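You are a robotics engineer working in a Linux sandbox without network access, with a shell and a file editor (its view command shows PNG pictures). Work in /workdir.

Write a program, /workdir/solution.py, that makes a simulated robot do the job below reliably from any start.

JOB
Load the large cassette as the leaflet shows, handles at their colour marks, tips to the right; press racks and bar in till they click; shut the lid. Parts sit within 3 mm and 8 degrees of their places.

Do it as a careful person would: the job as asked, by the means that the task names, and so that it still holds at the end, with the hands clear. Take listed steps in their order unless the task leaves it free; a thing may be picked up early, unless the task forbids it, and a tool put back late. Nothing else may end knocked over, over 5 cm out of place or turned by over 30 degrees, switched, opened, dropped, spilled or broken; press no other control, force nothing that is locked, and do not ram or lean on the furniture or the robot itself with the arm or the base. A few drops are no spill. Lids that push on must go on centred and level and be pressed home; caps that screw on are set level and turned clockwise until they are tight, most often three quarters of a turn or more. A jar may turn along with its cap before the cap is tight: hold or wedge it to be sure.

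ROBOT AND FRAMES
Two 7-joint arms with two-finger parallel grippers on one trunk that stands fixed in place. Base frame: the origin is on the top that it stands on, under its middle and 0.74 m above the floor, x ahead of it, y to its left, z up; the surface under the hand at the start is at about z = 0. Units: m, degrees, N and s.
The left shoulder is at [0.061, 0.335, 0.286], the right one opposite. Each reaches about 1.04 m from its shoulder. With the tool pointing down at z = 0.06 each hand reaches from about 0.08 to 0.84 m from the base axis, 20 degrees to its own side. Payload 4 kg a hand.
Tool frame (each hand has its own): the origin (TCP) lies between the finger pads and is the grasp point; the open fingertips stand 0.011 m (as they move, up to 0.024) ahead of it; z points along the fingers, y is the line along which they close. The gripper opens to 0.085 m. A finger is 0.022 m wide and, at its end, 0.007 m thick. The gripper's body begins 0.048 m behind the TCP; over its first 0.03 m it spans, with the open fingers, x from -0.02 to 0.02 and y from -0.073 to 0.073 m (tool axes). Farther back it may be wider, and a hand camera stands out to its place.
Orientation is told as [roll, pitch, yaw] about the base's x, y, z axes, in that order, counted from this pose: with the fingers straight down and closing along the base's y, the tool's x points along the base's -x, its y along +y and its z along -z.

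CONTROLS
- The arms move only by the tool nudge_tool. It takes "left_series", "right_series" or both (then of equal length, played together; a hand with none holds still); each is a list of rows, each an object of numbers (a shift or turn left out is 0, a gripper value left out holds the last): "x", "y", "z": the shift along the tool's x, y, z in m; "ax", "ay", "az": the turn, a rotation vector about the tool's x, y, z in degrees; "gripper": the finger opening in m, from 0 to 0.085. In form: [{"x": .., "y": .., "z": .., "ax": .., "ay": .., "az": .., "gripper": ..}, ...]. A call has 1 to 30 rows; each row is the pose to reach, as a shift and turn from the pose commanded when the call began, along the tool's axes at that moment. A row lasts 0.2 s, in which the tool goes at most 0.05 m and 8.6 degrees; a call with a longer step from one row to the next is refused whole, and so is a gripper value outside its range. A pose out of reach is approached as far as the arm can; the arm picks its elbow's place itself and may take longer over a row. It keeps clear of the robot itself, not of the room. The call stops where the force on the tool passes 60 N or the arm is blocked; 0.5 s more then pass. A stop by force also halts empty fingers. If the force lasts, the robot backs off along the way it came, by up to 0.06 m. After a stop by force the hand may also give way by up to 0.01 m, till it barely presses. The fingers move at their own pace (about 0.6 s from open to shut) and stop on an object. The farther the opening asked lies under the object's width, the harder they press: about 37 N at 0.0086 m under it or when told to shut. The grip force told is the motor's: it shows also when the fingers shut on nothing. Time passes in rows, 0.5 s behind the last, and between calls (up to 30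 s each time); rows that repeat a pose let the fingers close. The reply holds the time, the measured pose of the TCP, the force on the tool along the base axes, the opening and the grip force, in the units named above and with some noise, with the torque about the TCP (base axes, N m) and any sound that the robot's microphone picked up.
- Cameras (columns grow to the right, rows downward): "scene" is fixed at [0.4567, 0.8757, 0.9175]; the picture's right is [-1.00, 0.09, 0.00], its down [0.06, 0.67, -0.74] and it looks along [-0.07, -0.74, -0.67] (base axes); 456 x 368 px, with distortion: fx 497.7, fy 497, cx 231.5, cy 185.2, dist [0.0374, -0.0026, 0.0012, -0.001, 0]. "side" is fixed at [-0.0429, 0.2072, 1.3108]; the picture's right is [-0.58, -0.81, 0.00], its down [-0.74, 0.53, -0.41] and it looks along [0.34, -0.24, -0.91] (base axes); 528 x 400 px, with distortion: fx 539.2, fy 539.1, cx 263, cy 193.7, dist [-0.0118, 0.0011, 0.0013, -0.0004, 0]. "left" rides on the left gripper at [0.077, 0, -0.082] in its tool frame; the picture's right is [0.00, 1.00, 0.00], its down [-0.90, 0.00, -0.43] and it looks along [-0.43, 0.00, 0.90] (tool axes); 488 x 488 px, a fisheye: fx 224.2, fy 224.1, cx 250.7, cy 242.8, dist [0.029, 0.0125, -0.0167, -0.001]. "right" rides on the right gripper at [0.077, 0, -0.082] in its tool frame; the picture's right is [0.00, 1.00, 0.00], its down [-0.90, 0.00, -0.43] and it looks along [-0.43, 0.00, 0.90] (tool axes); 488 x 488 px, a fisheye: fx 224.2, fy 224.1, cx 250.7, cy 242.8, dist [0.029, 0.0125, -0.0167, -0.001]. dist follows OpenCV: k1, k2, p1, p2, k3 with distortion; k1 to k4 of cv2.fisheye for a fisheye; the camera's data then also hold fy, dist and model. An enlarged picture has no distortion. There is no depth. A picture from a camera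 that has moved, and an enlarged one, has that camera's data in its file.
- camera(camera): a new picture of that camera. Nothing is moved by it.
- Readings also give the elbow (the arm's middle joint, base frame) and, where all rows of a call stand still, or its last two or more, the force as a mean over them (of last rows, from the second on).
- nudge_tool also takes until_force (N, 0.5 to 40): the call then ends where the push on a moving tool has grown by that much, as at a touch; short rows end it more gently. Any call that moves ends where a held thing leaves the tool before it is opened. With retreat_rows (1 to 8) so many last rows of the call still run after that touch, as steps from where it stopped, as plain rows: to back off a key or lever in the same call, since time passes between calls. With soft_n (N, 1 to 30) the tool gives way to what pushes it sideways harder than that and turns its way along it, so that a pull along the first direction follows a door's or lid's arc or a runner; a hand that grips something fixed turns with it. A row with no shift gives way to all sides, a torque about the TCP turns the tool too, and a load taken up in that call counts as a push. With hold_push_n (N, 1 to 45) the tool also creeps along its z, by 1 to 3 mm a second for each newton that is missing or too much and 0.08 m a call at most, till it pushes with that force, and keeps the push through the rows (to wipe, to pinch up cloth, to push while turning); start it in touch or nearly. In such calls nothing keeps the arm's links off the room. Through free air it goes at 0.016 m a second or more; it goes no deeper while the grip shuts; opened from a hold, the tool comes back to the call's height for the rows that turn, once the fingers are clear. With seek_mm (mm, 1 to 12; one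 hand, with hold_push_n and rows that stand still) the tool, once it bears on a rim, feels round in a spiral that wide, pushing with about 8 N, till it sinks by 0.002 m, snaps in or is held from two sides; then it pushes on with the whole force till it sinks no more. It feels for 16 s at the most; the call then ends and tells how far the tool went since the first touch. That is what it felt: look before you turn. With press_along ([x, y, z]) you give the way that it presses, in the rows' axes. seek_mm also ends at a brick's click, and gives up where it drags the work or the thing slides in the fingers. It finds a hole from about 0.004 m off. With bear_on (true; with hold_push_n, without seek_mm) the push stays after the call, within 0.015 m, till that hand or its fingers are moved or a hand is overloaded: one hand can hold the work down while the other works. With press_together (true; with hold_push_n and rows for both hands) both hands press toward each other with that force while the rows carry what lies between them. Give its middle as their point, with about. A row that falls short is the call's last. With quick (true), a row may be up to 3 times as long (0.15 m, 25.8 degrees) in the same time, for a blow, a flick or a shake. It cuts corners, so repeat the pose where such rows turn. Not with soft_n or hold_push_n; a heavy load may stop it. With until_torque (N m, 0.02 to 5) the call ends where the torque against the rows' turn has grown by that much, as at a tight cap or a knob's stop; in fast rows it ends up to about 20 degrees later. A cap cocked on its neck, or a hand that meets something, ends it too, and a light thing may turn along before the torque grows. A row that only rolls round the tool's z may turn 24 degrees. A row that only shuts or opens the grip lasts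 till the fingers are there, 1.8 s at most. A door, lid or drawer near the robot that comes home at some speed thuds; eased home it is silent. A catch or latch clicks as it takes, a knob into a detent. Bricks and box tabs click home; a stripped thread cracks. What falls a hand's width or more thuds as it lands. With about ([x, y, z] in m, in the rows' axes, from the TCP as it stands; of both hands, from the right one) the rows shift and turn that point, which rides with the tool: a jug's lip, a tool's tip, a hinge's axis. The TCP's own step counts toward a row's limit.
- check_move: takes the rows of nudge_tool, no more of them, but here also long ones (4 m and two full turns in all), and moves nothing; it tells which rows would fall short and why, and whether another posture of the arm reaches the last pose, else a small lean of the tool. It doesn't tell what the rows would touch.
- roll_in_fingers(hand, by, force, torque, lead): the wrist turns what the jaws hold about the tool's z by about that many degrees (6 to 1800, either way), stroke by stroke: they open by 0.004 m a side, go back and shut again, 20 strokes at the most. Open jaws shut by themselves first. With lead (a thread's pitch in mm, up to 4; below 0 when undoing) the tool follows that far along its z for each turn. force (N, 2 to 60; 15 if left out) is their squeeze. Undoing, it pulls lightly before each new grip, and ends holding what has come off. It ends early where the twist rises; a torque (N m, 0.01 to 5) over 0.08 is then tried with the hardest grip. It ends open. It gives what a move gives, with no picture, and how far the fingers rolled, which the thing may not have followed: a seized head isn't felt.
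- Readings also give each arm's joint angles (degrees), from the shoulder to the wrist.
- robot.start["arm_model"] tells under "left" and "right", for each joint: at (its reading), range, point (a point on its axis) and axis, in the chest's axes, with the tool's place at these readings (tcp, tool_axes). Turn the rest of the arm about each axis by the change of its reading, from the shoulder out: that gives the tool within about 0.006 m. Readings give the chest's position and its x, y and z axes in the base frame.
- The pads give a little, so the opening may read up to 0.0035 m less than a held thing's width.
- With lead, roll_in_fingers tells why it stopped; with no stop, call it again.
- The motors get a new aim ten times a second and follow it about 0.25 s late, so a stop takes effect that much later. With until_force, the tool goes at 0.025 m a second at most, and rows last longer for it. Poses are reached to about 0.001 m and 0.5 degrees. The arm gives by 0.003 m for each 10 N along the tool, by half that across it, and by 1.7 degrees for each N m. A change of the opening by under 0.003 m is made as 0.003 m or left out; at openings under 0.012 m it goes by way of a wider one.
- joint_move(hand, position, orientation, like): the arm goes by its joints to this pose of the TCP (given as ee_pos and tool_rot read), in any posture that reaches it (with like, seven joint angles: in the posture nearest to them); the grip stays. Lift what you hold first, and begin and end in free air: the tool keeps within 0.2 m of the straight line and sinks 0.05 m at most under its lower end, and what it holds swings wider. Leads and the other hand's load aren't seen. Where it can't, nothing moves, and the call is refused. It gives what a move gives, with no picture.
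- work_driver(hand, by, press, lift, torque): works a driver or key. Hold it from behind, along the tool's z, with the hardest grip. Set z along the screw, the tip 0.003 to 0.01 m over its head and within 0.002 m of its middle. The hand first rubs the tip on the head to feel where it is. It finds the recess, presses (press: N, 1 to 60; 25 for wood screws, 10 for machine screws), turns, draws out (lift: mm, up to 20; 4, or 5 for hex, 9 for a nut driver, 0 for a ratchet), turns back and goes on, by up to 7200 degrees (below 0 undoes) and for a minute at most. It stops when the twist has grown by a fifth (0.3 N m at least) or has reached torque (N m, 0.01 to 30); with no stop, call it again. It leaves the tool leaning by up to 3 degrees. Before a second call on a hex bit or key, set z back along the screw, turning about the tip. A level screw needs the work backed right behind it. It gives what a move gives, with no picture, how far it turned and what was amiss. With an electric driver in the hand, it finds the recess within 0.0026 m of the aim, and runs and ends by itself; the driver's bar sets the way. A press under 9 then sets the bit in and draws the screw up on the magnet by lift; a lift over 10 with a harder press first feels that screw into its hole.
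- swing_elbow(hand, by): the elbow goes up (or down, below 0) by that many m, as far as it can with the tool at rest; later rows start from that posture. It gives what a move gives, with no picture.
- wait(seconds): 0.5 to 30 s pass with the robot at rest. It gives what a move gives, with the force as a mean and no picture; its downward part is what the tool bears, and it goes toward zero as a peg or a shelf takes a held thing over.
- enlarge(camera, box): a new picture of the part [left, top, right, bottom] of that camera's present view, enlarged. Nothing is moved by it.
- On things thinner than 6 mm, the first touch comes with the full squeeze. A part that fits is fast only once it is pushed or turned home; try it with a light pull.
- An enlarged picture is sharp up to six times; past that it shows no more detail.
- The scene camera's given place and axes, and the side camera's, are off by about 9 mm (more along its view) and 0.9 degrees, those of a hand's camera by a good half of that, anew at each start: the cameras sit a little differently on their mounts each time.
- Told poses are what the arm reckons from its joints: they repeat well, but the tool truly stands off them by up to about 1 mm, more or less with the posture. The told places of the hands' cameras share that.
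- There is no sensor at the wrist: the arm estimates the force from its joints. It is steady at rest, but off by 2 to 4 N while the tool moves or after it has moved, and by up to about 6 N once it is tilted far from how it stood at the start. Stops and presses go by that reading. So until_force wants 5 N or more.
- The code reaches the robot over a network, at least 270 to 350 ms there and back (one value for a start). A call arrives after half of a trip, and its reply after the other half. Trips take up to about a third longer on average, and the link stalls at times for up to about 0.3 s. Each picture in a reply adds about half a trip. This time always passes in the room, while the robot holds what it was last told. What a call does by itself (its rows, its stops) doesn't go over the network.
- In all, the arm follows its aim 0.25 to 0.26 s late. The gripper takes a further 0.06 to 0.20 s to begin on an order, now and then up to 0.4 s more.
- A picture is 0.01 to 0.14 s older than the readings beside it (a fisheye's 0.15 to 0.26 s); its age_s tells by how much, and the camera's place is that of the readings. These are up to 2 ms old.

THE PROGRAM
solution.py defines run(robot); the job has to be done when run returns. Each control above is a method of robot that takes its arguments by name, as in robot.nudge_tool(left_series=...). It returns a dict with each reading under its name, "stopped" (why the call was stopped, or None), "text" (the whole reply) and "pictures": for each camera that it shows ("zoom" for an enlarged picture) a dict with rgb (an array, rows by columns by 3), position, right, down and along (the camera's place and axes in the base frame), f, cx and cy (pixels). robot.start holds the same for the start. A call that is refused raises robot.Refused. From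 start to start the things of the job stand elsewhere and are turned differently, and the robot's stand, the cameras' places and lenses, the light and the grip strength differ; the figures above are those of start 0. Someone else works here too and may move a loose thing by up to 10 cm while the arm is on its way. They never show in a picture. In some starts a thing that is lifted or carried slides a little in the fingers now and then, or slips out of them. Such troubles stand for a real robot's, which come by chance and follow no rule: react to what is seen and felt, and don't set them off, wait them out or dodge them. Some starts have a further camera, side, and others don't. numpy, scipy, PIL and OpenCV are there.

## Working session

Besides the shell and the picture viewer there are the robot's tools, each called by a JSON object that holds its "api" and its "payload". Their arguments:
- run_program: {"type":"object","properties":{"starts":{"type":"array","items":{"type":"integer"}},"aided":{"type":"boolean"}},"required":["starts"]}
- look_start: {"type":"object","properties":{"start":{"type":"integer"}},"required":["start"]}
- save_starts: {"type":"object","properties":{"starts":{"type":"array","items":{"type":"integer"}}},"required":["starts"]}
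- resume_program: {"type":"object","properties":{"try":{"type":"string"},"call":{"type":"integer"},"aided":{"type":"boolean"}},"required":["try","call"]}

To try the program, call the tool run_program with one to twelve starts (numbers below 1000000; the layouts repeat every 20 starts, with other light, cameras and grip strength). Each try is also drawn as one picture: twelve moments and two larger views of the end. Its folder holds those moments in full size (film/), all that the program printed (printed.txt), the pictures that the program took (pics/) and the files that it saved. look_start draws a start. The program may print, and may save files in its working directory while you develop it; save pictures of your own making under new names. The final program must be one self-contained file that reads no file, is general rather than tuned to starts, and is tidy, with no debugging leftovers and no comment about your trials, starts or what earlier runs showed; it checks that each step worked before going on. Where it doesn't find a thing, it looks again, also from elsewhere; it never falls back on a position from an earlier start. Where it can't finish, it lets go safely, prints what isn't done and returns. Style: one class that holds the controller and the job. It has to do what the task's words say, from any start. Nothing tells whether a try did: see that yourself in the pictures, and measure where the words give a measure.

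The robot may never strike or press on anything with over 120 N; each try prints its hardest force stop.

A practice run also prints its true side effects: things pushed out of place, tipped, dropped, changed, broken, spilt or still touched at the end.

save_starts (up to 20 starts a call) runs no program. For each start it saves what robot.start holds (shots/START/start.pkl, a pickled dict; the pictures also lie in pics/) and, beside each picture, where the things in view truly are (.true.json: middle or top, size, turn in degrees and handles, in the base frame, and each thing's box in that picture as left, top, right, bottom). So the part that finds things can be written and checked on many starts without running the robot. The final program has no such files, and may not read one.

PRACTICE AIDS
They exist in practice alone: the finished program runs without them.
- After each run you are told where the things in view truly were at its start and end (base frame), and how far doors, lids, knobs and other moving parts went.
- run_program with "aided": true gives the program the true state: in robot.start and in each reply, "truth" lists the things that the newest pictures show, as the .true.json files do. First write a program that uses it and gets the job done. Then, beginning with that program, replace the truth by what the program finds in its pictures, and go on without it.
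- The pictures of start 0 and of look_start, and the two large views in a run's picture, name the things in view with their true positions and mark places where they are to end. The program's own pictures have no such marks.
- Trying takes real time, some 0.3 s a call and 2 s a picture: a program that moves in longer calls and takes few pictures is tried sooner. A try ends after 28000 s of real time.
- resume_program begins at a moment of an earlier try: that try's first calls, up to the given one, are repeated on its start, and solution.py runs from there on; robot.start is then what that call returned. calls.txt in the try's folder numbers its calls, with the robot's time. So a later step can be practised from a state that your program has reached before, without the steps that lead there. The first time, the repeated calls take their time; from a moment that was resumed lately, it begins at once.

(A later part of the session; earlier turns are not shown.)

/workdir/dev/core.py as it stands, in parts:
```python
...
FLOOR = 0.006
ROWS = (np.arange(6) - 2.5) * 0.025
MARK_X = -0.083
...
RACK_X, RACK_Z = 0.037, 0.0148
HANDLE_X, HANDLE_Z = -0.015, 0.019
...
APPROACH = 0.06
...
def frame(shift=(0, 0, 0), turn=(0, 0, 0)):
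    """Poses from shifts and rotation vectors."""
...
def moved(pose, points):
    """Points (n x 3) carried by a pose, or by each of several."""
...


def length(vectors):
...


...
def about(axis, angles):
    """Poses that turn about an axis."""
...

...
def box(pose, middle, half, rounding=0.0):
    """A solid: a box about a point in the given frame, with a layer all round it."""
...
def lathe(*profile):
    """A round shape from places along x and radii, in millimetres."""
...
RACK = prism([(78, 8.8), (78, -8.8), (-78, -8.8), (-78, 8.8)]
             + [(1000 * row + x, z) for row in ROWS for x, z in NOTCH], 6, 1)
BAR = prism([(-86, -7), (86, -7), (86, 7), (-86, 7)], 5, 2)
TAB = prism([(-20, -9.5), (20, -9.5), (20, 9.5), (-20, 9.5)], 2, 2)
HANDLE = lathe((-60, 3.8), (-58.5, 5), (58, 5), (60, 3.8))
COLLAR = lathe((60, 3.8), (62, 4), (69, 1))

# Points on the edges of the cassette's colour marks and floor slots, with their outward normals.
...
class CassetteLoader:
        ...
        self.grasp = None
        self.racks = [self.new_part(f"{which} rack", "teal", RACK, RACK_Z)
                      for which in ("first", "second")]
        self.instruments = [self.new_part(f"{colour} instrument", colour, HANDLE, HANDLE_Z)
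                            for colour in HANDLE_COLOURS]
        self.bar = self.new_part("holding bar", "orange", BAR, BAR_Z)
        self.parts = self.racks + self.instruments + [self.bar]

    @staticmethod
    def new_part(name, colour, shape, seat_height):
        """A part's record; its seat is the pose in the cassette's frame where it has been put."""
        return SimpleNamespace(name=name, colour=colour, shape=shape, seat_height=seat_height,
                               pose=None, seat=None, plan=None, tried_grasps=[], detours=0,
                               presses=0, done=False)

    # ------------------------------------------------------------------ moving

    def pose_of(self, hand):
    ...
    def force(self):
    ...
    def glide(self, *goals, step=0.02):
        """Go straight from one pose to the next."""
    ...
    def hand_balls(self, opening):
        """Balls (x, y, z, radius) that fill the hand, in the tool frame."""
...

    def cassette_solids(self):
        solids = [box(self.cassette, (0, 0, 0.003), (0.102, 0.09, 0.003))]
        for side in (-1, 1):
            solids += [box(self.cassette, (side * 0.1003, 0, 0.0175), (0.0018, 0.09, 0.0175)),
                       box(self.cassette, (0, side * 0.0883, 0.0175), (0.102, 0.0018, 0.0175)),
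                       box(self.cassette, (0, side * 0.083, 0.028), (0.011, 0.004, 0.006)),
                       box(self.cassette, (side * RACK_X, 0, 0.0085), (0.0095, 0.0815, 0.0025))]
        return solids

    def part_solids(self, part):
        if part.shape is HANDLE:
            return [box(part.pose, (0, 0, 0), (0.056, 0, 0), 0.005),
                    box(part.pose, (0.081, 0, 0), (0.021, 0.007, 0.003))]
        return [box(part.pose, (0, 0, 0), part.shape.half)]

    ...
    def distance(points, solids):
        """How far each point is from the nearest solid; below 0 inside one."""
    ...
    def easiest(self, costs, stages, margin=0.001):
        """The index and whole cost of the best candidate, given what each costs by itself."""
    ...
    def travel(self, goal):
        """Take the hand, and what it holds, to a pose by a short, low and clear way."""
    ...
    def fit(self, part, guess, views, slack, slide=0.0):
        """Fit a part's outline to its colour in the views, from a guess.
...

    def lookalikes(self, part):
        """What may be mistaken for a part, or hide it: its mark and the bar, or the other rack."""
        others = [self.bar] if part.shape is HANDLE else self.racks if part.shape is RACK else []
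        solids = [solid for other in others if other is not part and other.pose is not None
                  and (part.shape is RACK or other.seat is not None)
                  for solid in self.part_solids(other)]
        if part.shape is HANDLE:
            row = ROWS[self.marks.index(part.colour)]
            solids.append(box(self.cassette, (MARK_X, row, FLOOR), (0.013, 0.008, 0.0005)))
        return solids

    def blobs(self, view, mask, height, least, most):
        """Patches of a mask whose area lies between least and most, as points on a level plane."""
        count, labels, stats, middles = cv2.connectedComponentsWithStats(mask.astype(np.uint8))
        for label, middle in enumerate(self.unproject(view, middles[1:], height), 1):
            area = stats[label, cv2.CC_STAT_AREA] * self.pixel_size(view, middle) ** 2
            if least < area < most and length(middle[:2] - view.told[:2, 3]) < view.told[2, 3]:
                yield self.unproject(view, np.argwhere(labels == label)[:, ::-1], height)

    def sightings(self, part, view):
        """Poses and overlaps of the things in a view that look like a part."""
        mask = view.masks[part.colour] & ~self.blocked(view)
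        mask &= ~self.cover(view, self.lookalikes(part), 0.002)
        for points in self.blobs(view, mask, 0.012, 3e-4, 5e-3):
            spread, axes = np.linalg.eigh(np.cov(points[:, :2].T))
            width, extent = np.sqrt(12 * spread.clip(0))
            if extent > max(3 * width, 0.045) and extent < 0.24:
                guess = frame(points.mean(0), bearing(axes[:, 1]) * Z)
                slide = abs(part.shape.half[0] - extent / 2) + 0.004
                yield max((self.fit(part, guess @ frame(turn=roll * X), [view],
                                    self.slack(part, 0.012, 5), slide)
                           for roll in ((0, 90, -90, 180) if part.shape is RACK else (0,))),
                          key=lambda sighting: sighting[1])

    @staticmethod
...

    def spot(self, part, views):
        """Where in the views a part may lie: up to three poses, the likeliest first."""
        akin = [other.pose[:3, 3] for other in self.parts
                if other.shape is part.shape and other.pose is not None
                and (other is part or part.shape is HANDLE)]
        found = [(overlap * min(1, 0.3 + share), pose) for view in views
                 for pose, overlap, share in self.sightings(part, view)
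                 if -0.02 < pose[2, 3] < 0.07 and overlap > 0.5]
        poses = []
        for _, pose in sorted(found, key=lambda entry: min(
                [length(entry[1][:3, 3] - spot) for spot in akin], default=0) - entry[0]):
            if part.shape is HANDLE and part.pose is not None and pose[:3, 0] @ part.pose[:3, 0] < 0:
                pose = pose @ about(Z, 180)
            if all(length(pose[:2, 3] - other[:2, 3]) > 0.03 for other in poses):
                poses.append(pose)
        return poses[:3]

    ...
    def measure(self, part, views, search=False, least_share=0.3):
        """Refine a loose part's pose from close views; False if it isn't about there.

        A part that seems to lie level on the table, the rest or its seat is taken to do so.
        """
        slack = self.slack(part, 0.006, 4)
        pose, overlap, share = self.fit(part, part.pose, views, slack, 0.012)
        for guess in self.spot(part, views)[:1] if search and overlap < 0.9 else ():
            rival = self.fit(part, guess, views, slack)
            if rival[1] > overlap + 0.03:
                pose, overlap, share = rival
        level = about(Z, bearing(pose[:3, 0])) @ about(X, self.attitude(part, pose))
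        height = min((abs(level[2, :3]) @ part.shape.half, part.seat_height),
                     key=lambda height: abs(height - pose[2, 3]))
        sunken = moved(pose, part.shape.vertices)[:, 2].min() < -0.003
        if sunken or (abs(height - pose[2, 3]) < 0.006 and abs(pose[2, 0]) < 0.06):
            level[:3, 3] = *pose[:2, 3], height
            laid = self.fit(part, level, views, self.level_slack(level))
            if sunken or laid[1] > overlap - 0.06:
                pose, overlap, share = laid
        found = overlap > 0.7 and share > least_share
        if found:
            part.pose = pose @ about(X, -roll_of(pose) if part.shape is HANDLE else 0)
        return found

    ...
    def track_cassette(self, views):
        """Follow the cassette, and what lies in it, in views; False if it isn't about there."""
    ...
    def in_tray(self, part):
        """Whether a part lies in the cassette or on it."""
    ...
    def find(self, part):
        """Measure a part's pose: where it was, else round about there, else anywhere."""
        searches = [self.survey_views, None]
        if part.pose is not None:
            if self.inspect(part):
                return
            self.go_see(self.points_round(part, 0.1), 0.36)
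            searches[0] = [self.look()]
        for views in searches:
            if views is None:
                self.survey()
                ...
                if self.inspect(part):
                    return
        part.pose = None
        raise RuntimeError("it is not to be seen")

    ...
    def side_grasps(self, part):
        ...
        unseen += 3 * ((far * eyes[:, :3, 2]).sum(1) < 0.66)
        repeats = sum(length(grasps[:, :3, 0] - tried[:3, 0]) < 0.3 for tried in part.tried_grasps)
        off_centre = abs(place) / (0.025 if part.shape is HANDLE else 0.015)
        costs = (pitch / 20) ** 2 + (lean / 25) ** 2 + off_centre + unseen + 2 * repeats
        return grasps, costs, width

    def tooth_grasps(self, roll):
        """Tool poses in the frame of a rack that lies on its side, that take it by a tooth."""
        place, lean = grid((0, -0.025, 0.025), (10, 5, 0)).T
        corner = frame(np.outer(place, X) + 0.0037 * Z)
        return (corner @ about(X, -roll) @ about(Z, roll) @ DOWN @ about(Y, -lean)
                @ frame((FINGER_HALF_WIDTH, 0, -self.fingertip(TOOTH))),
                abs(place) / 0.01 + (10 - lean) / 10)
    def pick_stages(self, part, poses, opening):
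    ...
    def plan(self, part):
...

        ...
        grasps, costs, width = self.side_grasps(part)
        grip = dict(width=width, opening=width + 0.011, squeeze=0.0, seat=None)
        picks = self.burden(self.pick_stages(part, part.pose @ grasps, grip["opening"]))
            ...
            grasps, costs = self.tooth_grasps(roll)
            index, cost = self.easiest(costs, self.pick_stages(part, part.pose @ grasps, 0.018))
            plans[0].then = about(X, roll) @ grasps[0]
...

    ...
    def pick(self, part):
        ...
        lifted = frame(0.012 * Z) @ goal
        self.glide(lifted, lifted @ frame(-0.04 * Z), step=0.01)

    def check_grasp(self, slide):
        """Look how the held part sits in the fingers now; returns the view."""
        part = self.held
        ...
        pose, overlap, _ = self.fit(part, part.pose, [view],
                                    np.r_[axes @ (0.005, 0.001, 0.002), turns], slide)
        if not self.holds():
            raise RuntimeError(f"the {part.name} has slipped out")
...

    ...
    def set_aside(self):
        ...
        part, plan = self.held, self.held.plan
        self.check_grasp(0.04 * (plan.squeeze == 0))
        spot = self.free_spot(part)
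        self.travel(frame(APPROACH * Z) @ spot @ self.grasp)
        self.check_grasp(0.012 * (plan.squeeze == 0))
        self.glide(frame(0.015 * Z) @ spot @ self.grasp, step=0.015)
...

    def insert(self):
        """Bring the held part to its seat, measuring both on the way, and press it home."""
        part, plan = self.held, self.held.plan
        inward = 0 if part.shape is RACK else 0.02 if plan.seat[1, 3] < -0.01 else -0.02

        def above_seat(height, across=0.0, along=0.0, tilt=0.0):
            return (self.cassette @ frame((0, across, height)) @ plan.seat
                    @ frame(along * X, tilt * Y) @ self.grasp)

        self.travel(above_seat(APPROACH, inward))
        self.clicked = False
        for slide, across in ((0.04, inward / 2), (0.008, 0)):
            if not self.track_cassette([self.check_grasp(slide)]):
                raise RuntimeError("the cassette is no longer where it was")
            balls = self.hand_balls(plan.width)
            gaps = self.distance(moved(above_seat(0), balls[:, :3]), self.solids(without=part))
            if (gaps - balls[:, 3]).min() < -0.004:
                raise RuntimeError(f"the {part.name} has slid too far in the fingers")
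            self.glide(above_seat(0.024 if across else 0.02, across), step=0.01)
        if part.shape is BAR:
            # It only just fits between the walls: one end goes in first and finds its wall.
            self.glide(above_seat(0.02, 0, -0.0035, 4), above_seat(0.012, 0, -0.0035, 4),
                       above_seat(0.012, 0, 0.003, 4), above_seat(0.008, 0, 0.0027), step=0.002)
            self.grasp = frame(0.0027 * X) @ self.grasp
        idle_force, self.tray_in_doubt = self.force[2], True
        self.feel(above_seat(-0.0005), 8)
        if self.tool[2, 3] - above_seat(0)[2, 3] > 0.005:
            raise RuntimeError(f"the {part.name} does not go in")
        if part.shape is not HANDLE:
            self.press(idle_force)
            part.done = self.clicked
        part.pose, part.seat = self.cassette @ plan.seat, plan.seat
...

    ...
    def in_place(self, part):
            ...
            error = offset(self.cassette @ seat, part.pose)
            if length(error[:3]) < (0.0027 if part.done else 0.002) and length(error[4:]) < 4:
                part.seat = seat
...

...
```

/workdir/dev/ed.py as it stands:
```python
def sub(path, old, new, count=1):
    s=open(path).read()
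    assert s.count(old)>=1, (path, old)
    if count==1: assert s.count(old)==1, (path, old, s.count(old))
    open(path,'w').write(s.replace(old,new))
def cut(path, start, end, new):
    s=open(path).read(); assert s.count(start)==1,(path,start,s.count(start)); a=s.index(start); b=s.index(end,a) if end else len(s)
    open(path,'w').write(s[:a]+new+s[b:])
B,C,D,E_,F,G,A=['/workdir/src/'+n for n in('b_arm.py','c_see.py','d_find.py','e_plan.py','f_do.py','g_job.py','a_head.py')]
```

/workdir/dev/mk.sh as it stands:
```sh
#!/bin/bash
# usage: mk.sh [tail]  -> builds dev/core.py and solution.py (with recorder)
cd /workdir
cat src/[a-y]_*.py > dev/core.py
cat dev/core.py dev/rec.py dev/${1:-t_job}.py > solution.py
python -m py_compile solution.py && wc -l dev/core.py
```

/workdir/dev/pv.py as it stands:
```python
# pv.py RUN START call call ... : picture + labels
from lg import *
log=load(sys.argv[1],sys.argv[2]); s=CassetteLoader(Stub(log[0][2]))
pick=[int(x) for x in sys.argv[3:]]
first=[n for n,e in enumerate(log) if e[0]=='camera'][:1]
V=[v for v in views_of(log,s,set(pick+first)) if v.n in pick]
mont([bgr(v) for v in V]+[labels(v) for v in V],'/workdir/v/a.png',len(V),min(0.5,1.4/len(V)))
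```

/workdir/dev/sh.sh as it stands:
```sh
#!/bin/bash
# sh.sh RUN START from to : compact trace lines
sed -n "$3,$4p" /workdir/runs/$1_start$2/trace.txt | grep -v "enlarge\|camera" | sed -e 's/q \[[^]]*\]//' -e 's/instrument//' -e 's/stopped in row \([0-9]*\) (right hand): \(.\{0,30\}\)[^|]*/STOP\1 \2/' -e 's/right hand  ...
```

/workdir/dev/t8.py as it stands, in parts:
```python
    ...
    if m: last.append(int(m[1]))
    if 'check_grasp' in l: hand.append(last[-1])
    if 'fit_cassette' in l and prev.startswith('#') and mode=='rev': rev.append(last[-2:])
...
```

View /workdir/v/a.png

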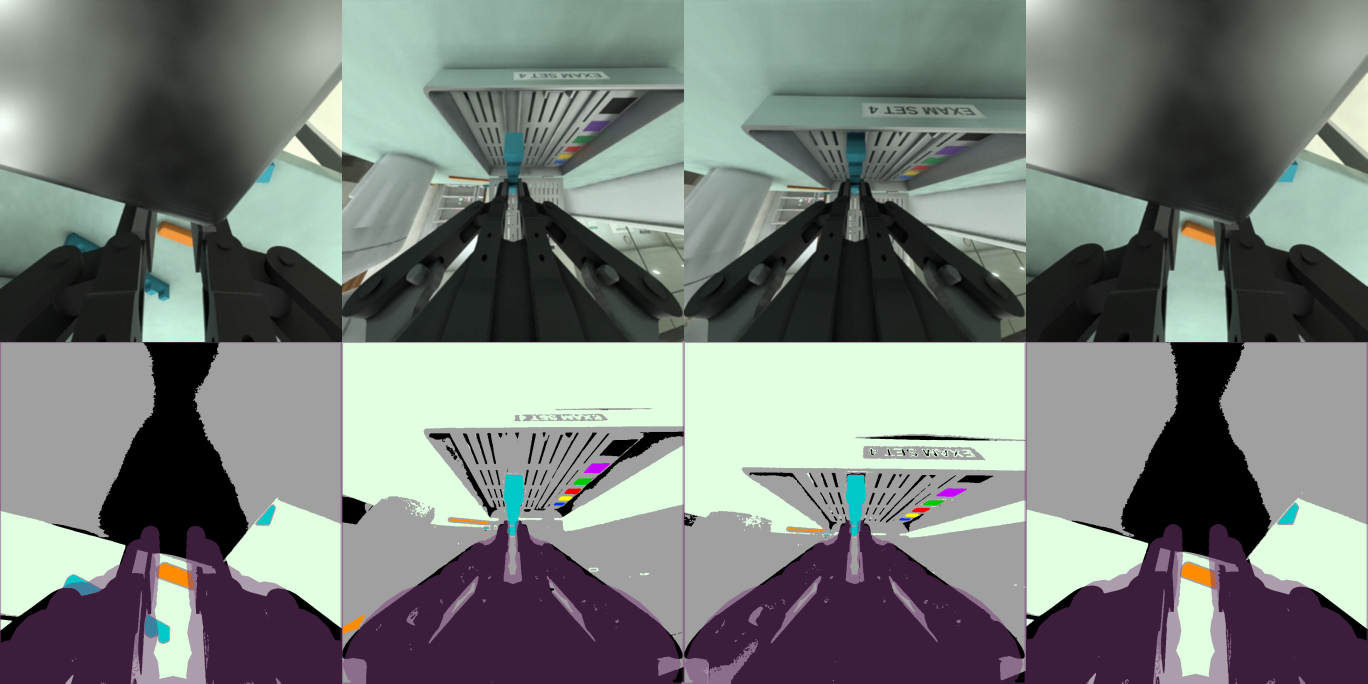

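```bash
cd /workdir/dev; python3 pv.py 014 6 89; python3 tk.py 014 6 84 100 rack | cut -c1-55; ./sh.sh 014 6 135 146 110 | grep "^#"; python3 - <<'E'
import cv2
im=cv2.imread('/workdir/v/a.png'); h=im.shape[0]//2
cv2.imwrite('/workdir/v/a.png',cv2.hconcat([im[:h],im[h:]]))
E
```

```text
84 notched rack [0.283, -0.532, 0.006] 112.0 90 cas [12
84 notched rack [0.496, -0.062, 0.009] 16.0 0 cas [-168
85 notched rack [0.49, -0.063, 0.009] 14.0 0 cas [-162.
86 notched rack [0.49, -0.063, 0.062] 14.0 1 cas [-162.
87 notched rack [0.363, -0.109, 0.068] -81.0 1 cas [-29
88 notched rack [0.374, -0.127, 0.076] -170.0 1 cas [-3
89 notched rack [0.374, -0.127, 0.076] -169.0 1 cas [-3
90 notched rack [0.374, -0.127, 0.126] -169.0 1 cas [-3
91 notched rack [0.322, -0.074, 0.166] -150.0 0 cas [  
92 notched rack [0.322, -0.075, 0.165] -151.0 0 cas [  
93 notched rack [0.252, -0.11, 0.232] -90.0 1 cas [  80
96 notched rack [0.473, 0.0, 0.07] 15.0 5 cas [-156.7 -
97 notched rack [0.473, 0.0, 0.07] 16.0 5 cas [-156.7 -
98 notched rack [0.473, -0.003, 0.024] 16.0 6 cas [-156
99 notched rack [0.475, -0.002, 0.016] 16.0 5 cas [-158
100 notched rack [0.475, -0.002, 0.009] 16.0 0 cas [-15
#80 t=160 [0.4738,0.0013,0.0907] [-0.5,0.0,-75.1] F [-2.1,-1.5,0.4] g 0.0231  
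#81 t=162 [0.473,0.0015,0.0911] [-0.3,0.0,-75.2] F [-2.3,-2.1,1.0] g 0.0231  
#83 t=164 [0.4738,0.0023,0.0603] [0.0,0.3,-75.2] F [-0.1,-2.3,0.5] g 0.0231  
#84 t=166 [0.474,0.0012,0.0315] [0.0,0.0,-75.3] F [-2.6,-2.4,-0.2] g 0.0231  
#85 t=168 [0.4737,0.0012,0.0314] [-0.1,0.1,-75.3] F [-2.6,-2.5,0.2] g 0.012  
#86 t=170 [0.4733,0.0016,0.0835] [0.2,-0.3,-75.3] F [-1.5,-2.7,-1.9] g 0.012  
#87 t=174 [0.4289,-0.099,0.0899] [0.0,0.1,-170.8] F [-1.5,-1.9,-0.5] g 0.012  
#88 t=177 [0.3854,-0.1928,0.098] [0.0,-0.1,100.6] F [-0.5,-2.2,0.0] g 0.012  
```

View /workdir/v/a.png

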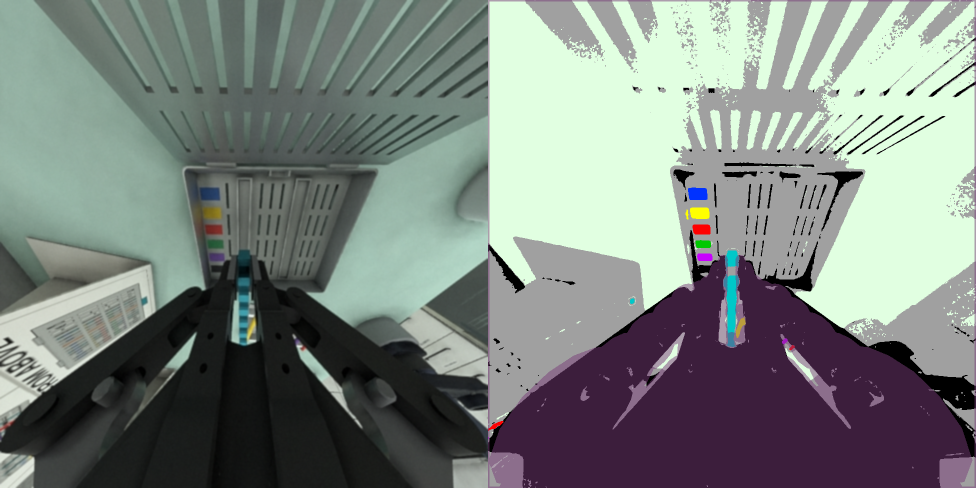

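```bash
cd /workdir/dev; python3 - <<'E'
from ed import *
sub(A,'''HANDLE = lathe((-60, 3.8), (-58.5, 5), (58, 5), (60, 3.8))
COLLAR = lathe((60, 3.8), (62, 4), (69, 1))
''','''HANDLE = lathe((-60, 3.8), (-58.5, 5), (58.8, 5), (60.8, 3.8))
COLLAR = lathe((60.8, 3.8), (62, 4), (69, 1))
''')
# lookalikes
cut(C,"    def lookalikes(","    def blobs(",'''    def lookalikes(self, part):
        """What may be mistaken for a part, or hide it."""
        others = [self.bar] if part.shape is HANDLE else self.racks if part.shape is RACK else []
        solids = [solid for other in others if other is not part and other.pose is not None
                  and (part.shape is RACK or other.seat is not None)
                  for solid in self.part_solids(other)]
        if part.shape is HANDLE:
            row = ROWS[self.marks.index(part.colour)]
            solids.append(box(self.cassette, (MARK_X, row, FLOOR), (0.013, 0.008, 0.0005)))
        if part.colour == "black":
            # The cassette's walls look as dark, and so does its floor in the hand's shadow.
            solids += self.cassette_solids()[:5] if part is self.held else self.walls()
        return solids

''')
cut(B,"    def cassette_solids(","    def part_solids(",'''    def walls(self):
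        return ([box(self.cassette, (x, 0, 0.0175), (0.0018, 0.09, 0.0175)) for x in (-0.1, 0.1)]
                + [box(self.cassette, (0, y, 0.0175), (0.102, 0.0018, 0.0175))
                   for y in (-0.0883, 0.0883)])

    def cassette_solids(self):
        """The cassette's floor, its walls, the bar's holders and the racks' channels."""
        solids = [box(self.cassette, (0, 0, 0.003), (0.102, 0.09, 0.003))] + self.walls()
        for side in (-1, 1):
            solids += [box(self.cassette, (0, side * 0.083, 0.028), (0.011, 0.004, 0.006)),
                       box(self.cassette, (side * RACK_X, 0, 0.0085), (0.0095, 0.0815, 0.0025))]
        return solids

''')
sub(B,"(0.0018, 0.09, 0.0175)) for x in (-0.1, 0.1)]","(0.0018, 0.09, 0.0175))\n                 for x in (-0.1003, 0.1003)]")
# attitudes
sub(C,'''                yield max((self.fit(part, guess @ frame(turn=roll * X), [view],
                                    self.slack(part, 0.012, 5), slide)
                           for roll in ((0, 90, -90, 180) if part.shape is RACK else (0,))),
                          key=lambda sighting: sighting[1])
''','''                yield self.fit_loose(part, guess, [view], 0.012, slide)
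''')
cut(C,"    @staticmethod\n    def slack(","    def spot(",'''    def fit_loose(self, part, guess, views, shift, slide):
        """Fit a part that may lie on any of its sides, and be off by about shift from a guess."""
        slack = (shift, shift, shift, 0.01 if part.shape is HANDLE else 1, 4, 4)
        rolls = {"teal": (0, 90, -90, 180), "orange": (0, 90)}.get(part.colour, (0,))
        return max((self.fit(part, guess @ about(X, roll), views, slack, slide) for roll in rolls),
                   key=lambda fitted: fitted[1])

''')
sub(C,'''        rolls = {"teal": (0, 90, -90, 180), "orange": (0, 90)}.get(part.colour, (0,))
''','''        rolls = (0, 90, -90, 180)[:4 if part.shape is RACK else 2 if part.shape is BAR else 1]
''')
sub(C,'''        slack = self.slack(part, 0.006, 4)
        pose, overlap, share = self.fit(part, part.pose, views, slack, 0.012)
        for guess in self.spot(part, views)[:1] if search and overlap < 0.9 else ():
            rival = self.fit(part, guess, views, slack)
            if rival[1] > overlap + 0.03:
                pose, overlap, share = rival
''','''        pose, overlap, share = self.fit_loose(part, part.pose, views, 0.006, 0.012)
        for guess in self.spot(part, views)[:1] if search and overlap < 0.9 else ():
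            rival = self.fit_loose(part, guess, views, 0.006, 0)
            near = length(rival[0][:2, 3] - pose[:2, 3]) < 0.05
            if rival[1] > overlap + 0.03 and (near or overlap < 0.7):
                pose, overlap, share = rival
''')
sub(D,'''        part.pose = None
        raise RuntimeError("it is not to be seen")''','''        part.pose = part.seat = None
        raise RuntimeError(f"the {part.name} is not to be seen")''')
# plan
sub(E_,'''        repeats = sum(length(grasps[:, :3, 0] - tried[:3, 0]) < 0.3 for tried in part.tried_grasps)
        off_centre = abs(place) / (0.025 if part.shape is HANDLE else 0.015)
        costs = (pitch / 20) ** 2 + (lean / 25) ** 2 + off_centre + unseen + 2 * repeats
        return grasps, costs, width
''','''        off_centre = abs(place) / (0.025 if part.shape is HANDLE else 0.015)
        costs = (pitch / 20) ** 2 + (lean / 25) ** 2 + off_centre + unseen
        return grasps, costs + self.repeats(part, grasps), width

    @staticmethod
    def repeats(part, grasps):
        """What grasps cost for being like those that have been tried on a part already."""
        return sum(2 * (length(grasps[:, :3, 0] - tried[:3, 0]) < 0.3)
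                   for tried in part.tried_grasps)
''')
sub(E_,"opening=width + 0.011, squeeze","opening=width + 2 * leeway, squeeze")
sub(E_,"        grip = dict(","        leeway = 0.003 if self.in_tray(part) else 0.0055\n        grip = dict(")
sub(E_,"            index, cost = self.easiest(costs, self.pick_stages(part, part.pose @ grasps, 0.018))","            index, cost = self.easiest(costs + self.repeats(part, grasps),\n                                       self.pick_stages(part, part.pose @ grasps, 0.018))")
# pick, check, set aside, insert
sub(F,'''        self.glide(lifted, lifted @ frame(-0.04 * Z), step=0.01)

    def check_grasp(self, slide):''','''        self.glide(lifted, lifted @ frame(-0.04 * Z), step=0.01)
        self.check_grasp()

    def check_grasp(self):''')
sub(F,'''                                    np.r_[axes @ (0.005, 0.001, 0.002), turns], slide)''','''                                    np.r_[axes @ (0.005, 0.001, 0.002), turns],
                                    0.07 * (1 - axes[0, 1]))''')
sub(F,'''        self.check_grasp(0.04 * (plan.squeeze == 0))
''','')
sub(F,"self.check_grasp(0.012 * (plan.squeeze == 0))","self.check_grasp()")
cut(F,"    def insert(","        idle_force, self.tray_in_doubt = self.force[2], True",'''    def insert(self):
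        """Bring the held part to its seat, measuring both on the way, and press it home."""
        part, plan = self.held, self.held.plan

        def above_seat(height, across=0.0, along=0.0, tilt=0.0):
            return (self.cassette @ frame((0, across, height)) @ plan.seat
                    @ frame(along * X, tilt * Y) @ self.grasp)

        aside = 0.0
        if part.shape is HANDLE:
            # Its mark, which has the same colour, must not show right behind the handle.
            jaws = (plan.seat @ self.grasp)[:3, 1]
            parallax = (APPROACH + HANDLE_Z - FLOOR) * jaws[2] / jaws[1]
            aside = np.copysign(max(0.022 - abs(parallax), 0), parallax - 0.001)
        self.travel(above_seat(APPROACH, aside))
        self.clicked = False
        if not self.track_cassette([self.check_grasp()]):
            raise RuntimeError("the cassette is no longer where it was")
        balls = self.hand_balls(plan.width)
        gaps = self.distance(moved(above_seat(0), balls[:, :3]), self.solids(without=part))
        if (gaps - balls[:, 3]).min() < -0.004:
            raise RuntimeError(f"the {part.name} has slid too far in the fingers")
        self.glide(above_seat(0.04), above_seat(0.02), step=0.01)
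        if part.shape is not HANDLE:
            # It only just fits between two stops: one end goes in first and finds its stop.
            stops = 0.0106 if part.shape is BAR else 0.005
            self.glide(above_seat(0.02, 0, -0.0035, 4.5), above_seat(stops + 0.0015, 0, -0.0035, 4.5),
                       above_seat(stops + 0.0015, 0, 0.003, 4.5),
                       above_seat(stops - 0.0025, 0, 0.0027), step=0.002)
            self.grasp = frame(0.0027 * X) @ self.grasp
''')
sub(F,"if length(error[:3]) < (0.0027 if part.done else 0.002) and length(error[4:]) < 4:","if (abs(error[0]) < (0.0026 if part.done else 0.002) and length(error[1:3]) < 0.003\n                    and length(error[4:]) < 4):")
s=open('t8.py').read().replace("if 'check_grasp' in l: hand.append(last[-1])","if 'check_grasp' in l and last[-1] not in hand: hand.append(last[-1])"); open('t8.py','w').write(s)
E
grep -n "self.slack\|slack(part" ../src/*.py; ./mk.sh; python3 t8.py 014 9 12 0 | cut -c1-170
```

```text
../src/f_do.py:13:        pose, overlap, _ = self.fit(part, part.pose, [view], self.level_slack(part.pose), 0.008)
1548 dev/core.py
131 
146 
182 
208  bla 0.5 -0.1 z2.3 o0.85 |
236  bla -1.0 0.0 z-1.6 o0.87 |
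261  bla 0.2 0.0 z-1.2 o0.88 | blu 0.9 0.4 z0.2 o0.94 |
285  bla 0.2 0.0 z-2.5 o0.87 | yel -0.2 -0.2 z-1.4 o0.91 | blu 1.0 0.5 z-1.6 o0.94 |
309  bla 0.2 0.2 z-3.0 o0.87 | red 0.6 -0.3 z-2.0 o0.93 | yel -0.4 -0.2 z-2.0 o0.91 | blu 1.1 0.5 z-1.6 o0.93 |
333  bla -0.1 0.1 z-2.1 o0.88 | gre 0.9 0.3 z-0.7 o0.93 | red 0.5 -0.2 z-1.0 o0.94 | yel 0.6 -0.5 z-0.2 o0.91 | blu 0.8 0.4 z0.1 o0.94 |
357  bla -1.0 -0.1 z-1.7 o0.88 | pur -0.2 0.1 z0.2 o0.92 | gre 0.8 0.6 z-0.2 o0.94 | red 0.6 -0.2 z-0.4 o0.94 | yel 0.7 -0.4 z-0.7 o0.92 | blu 1.1 0.4 z-0.4 o0.94 |
```

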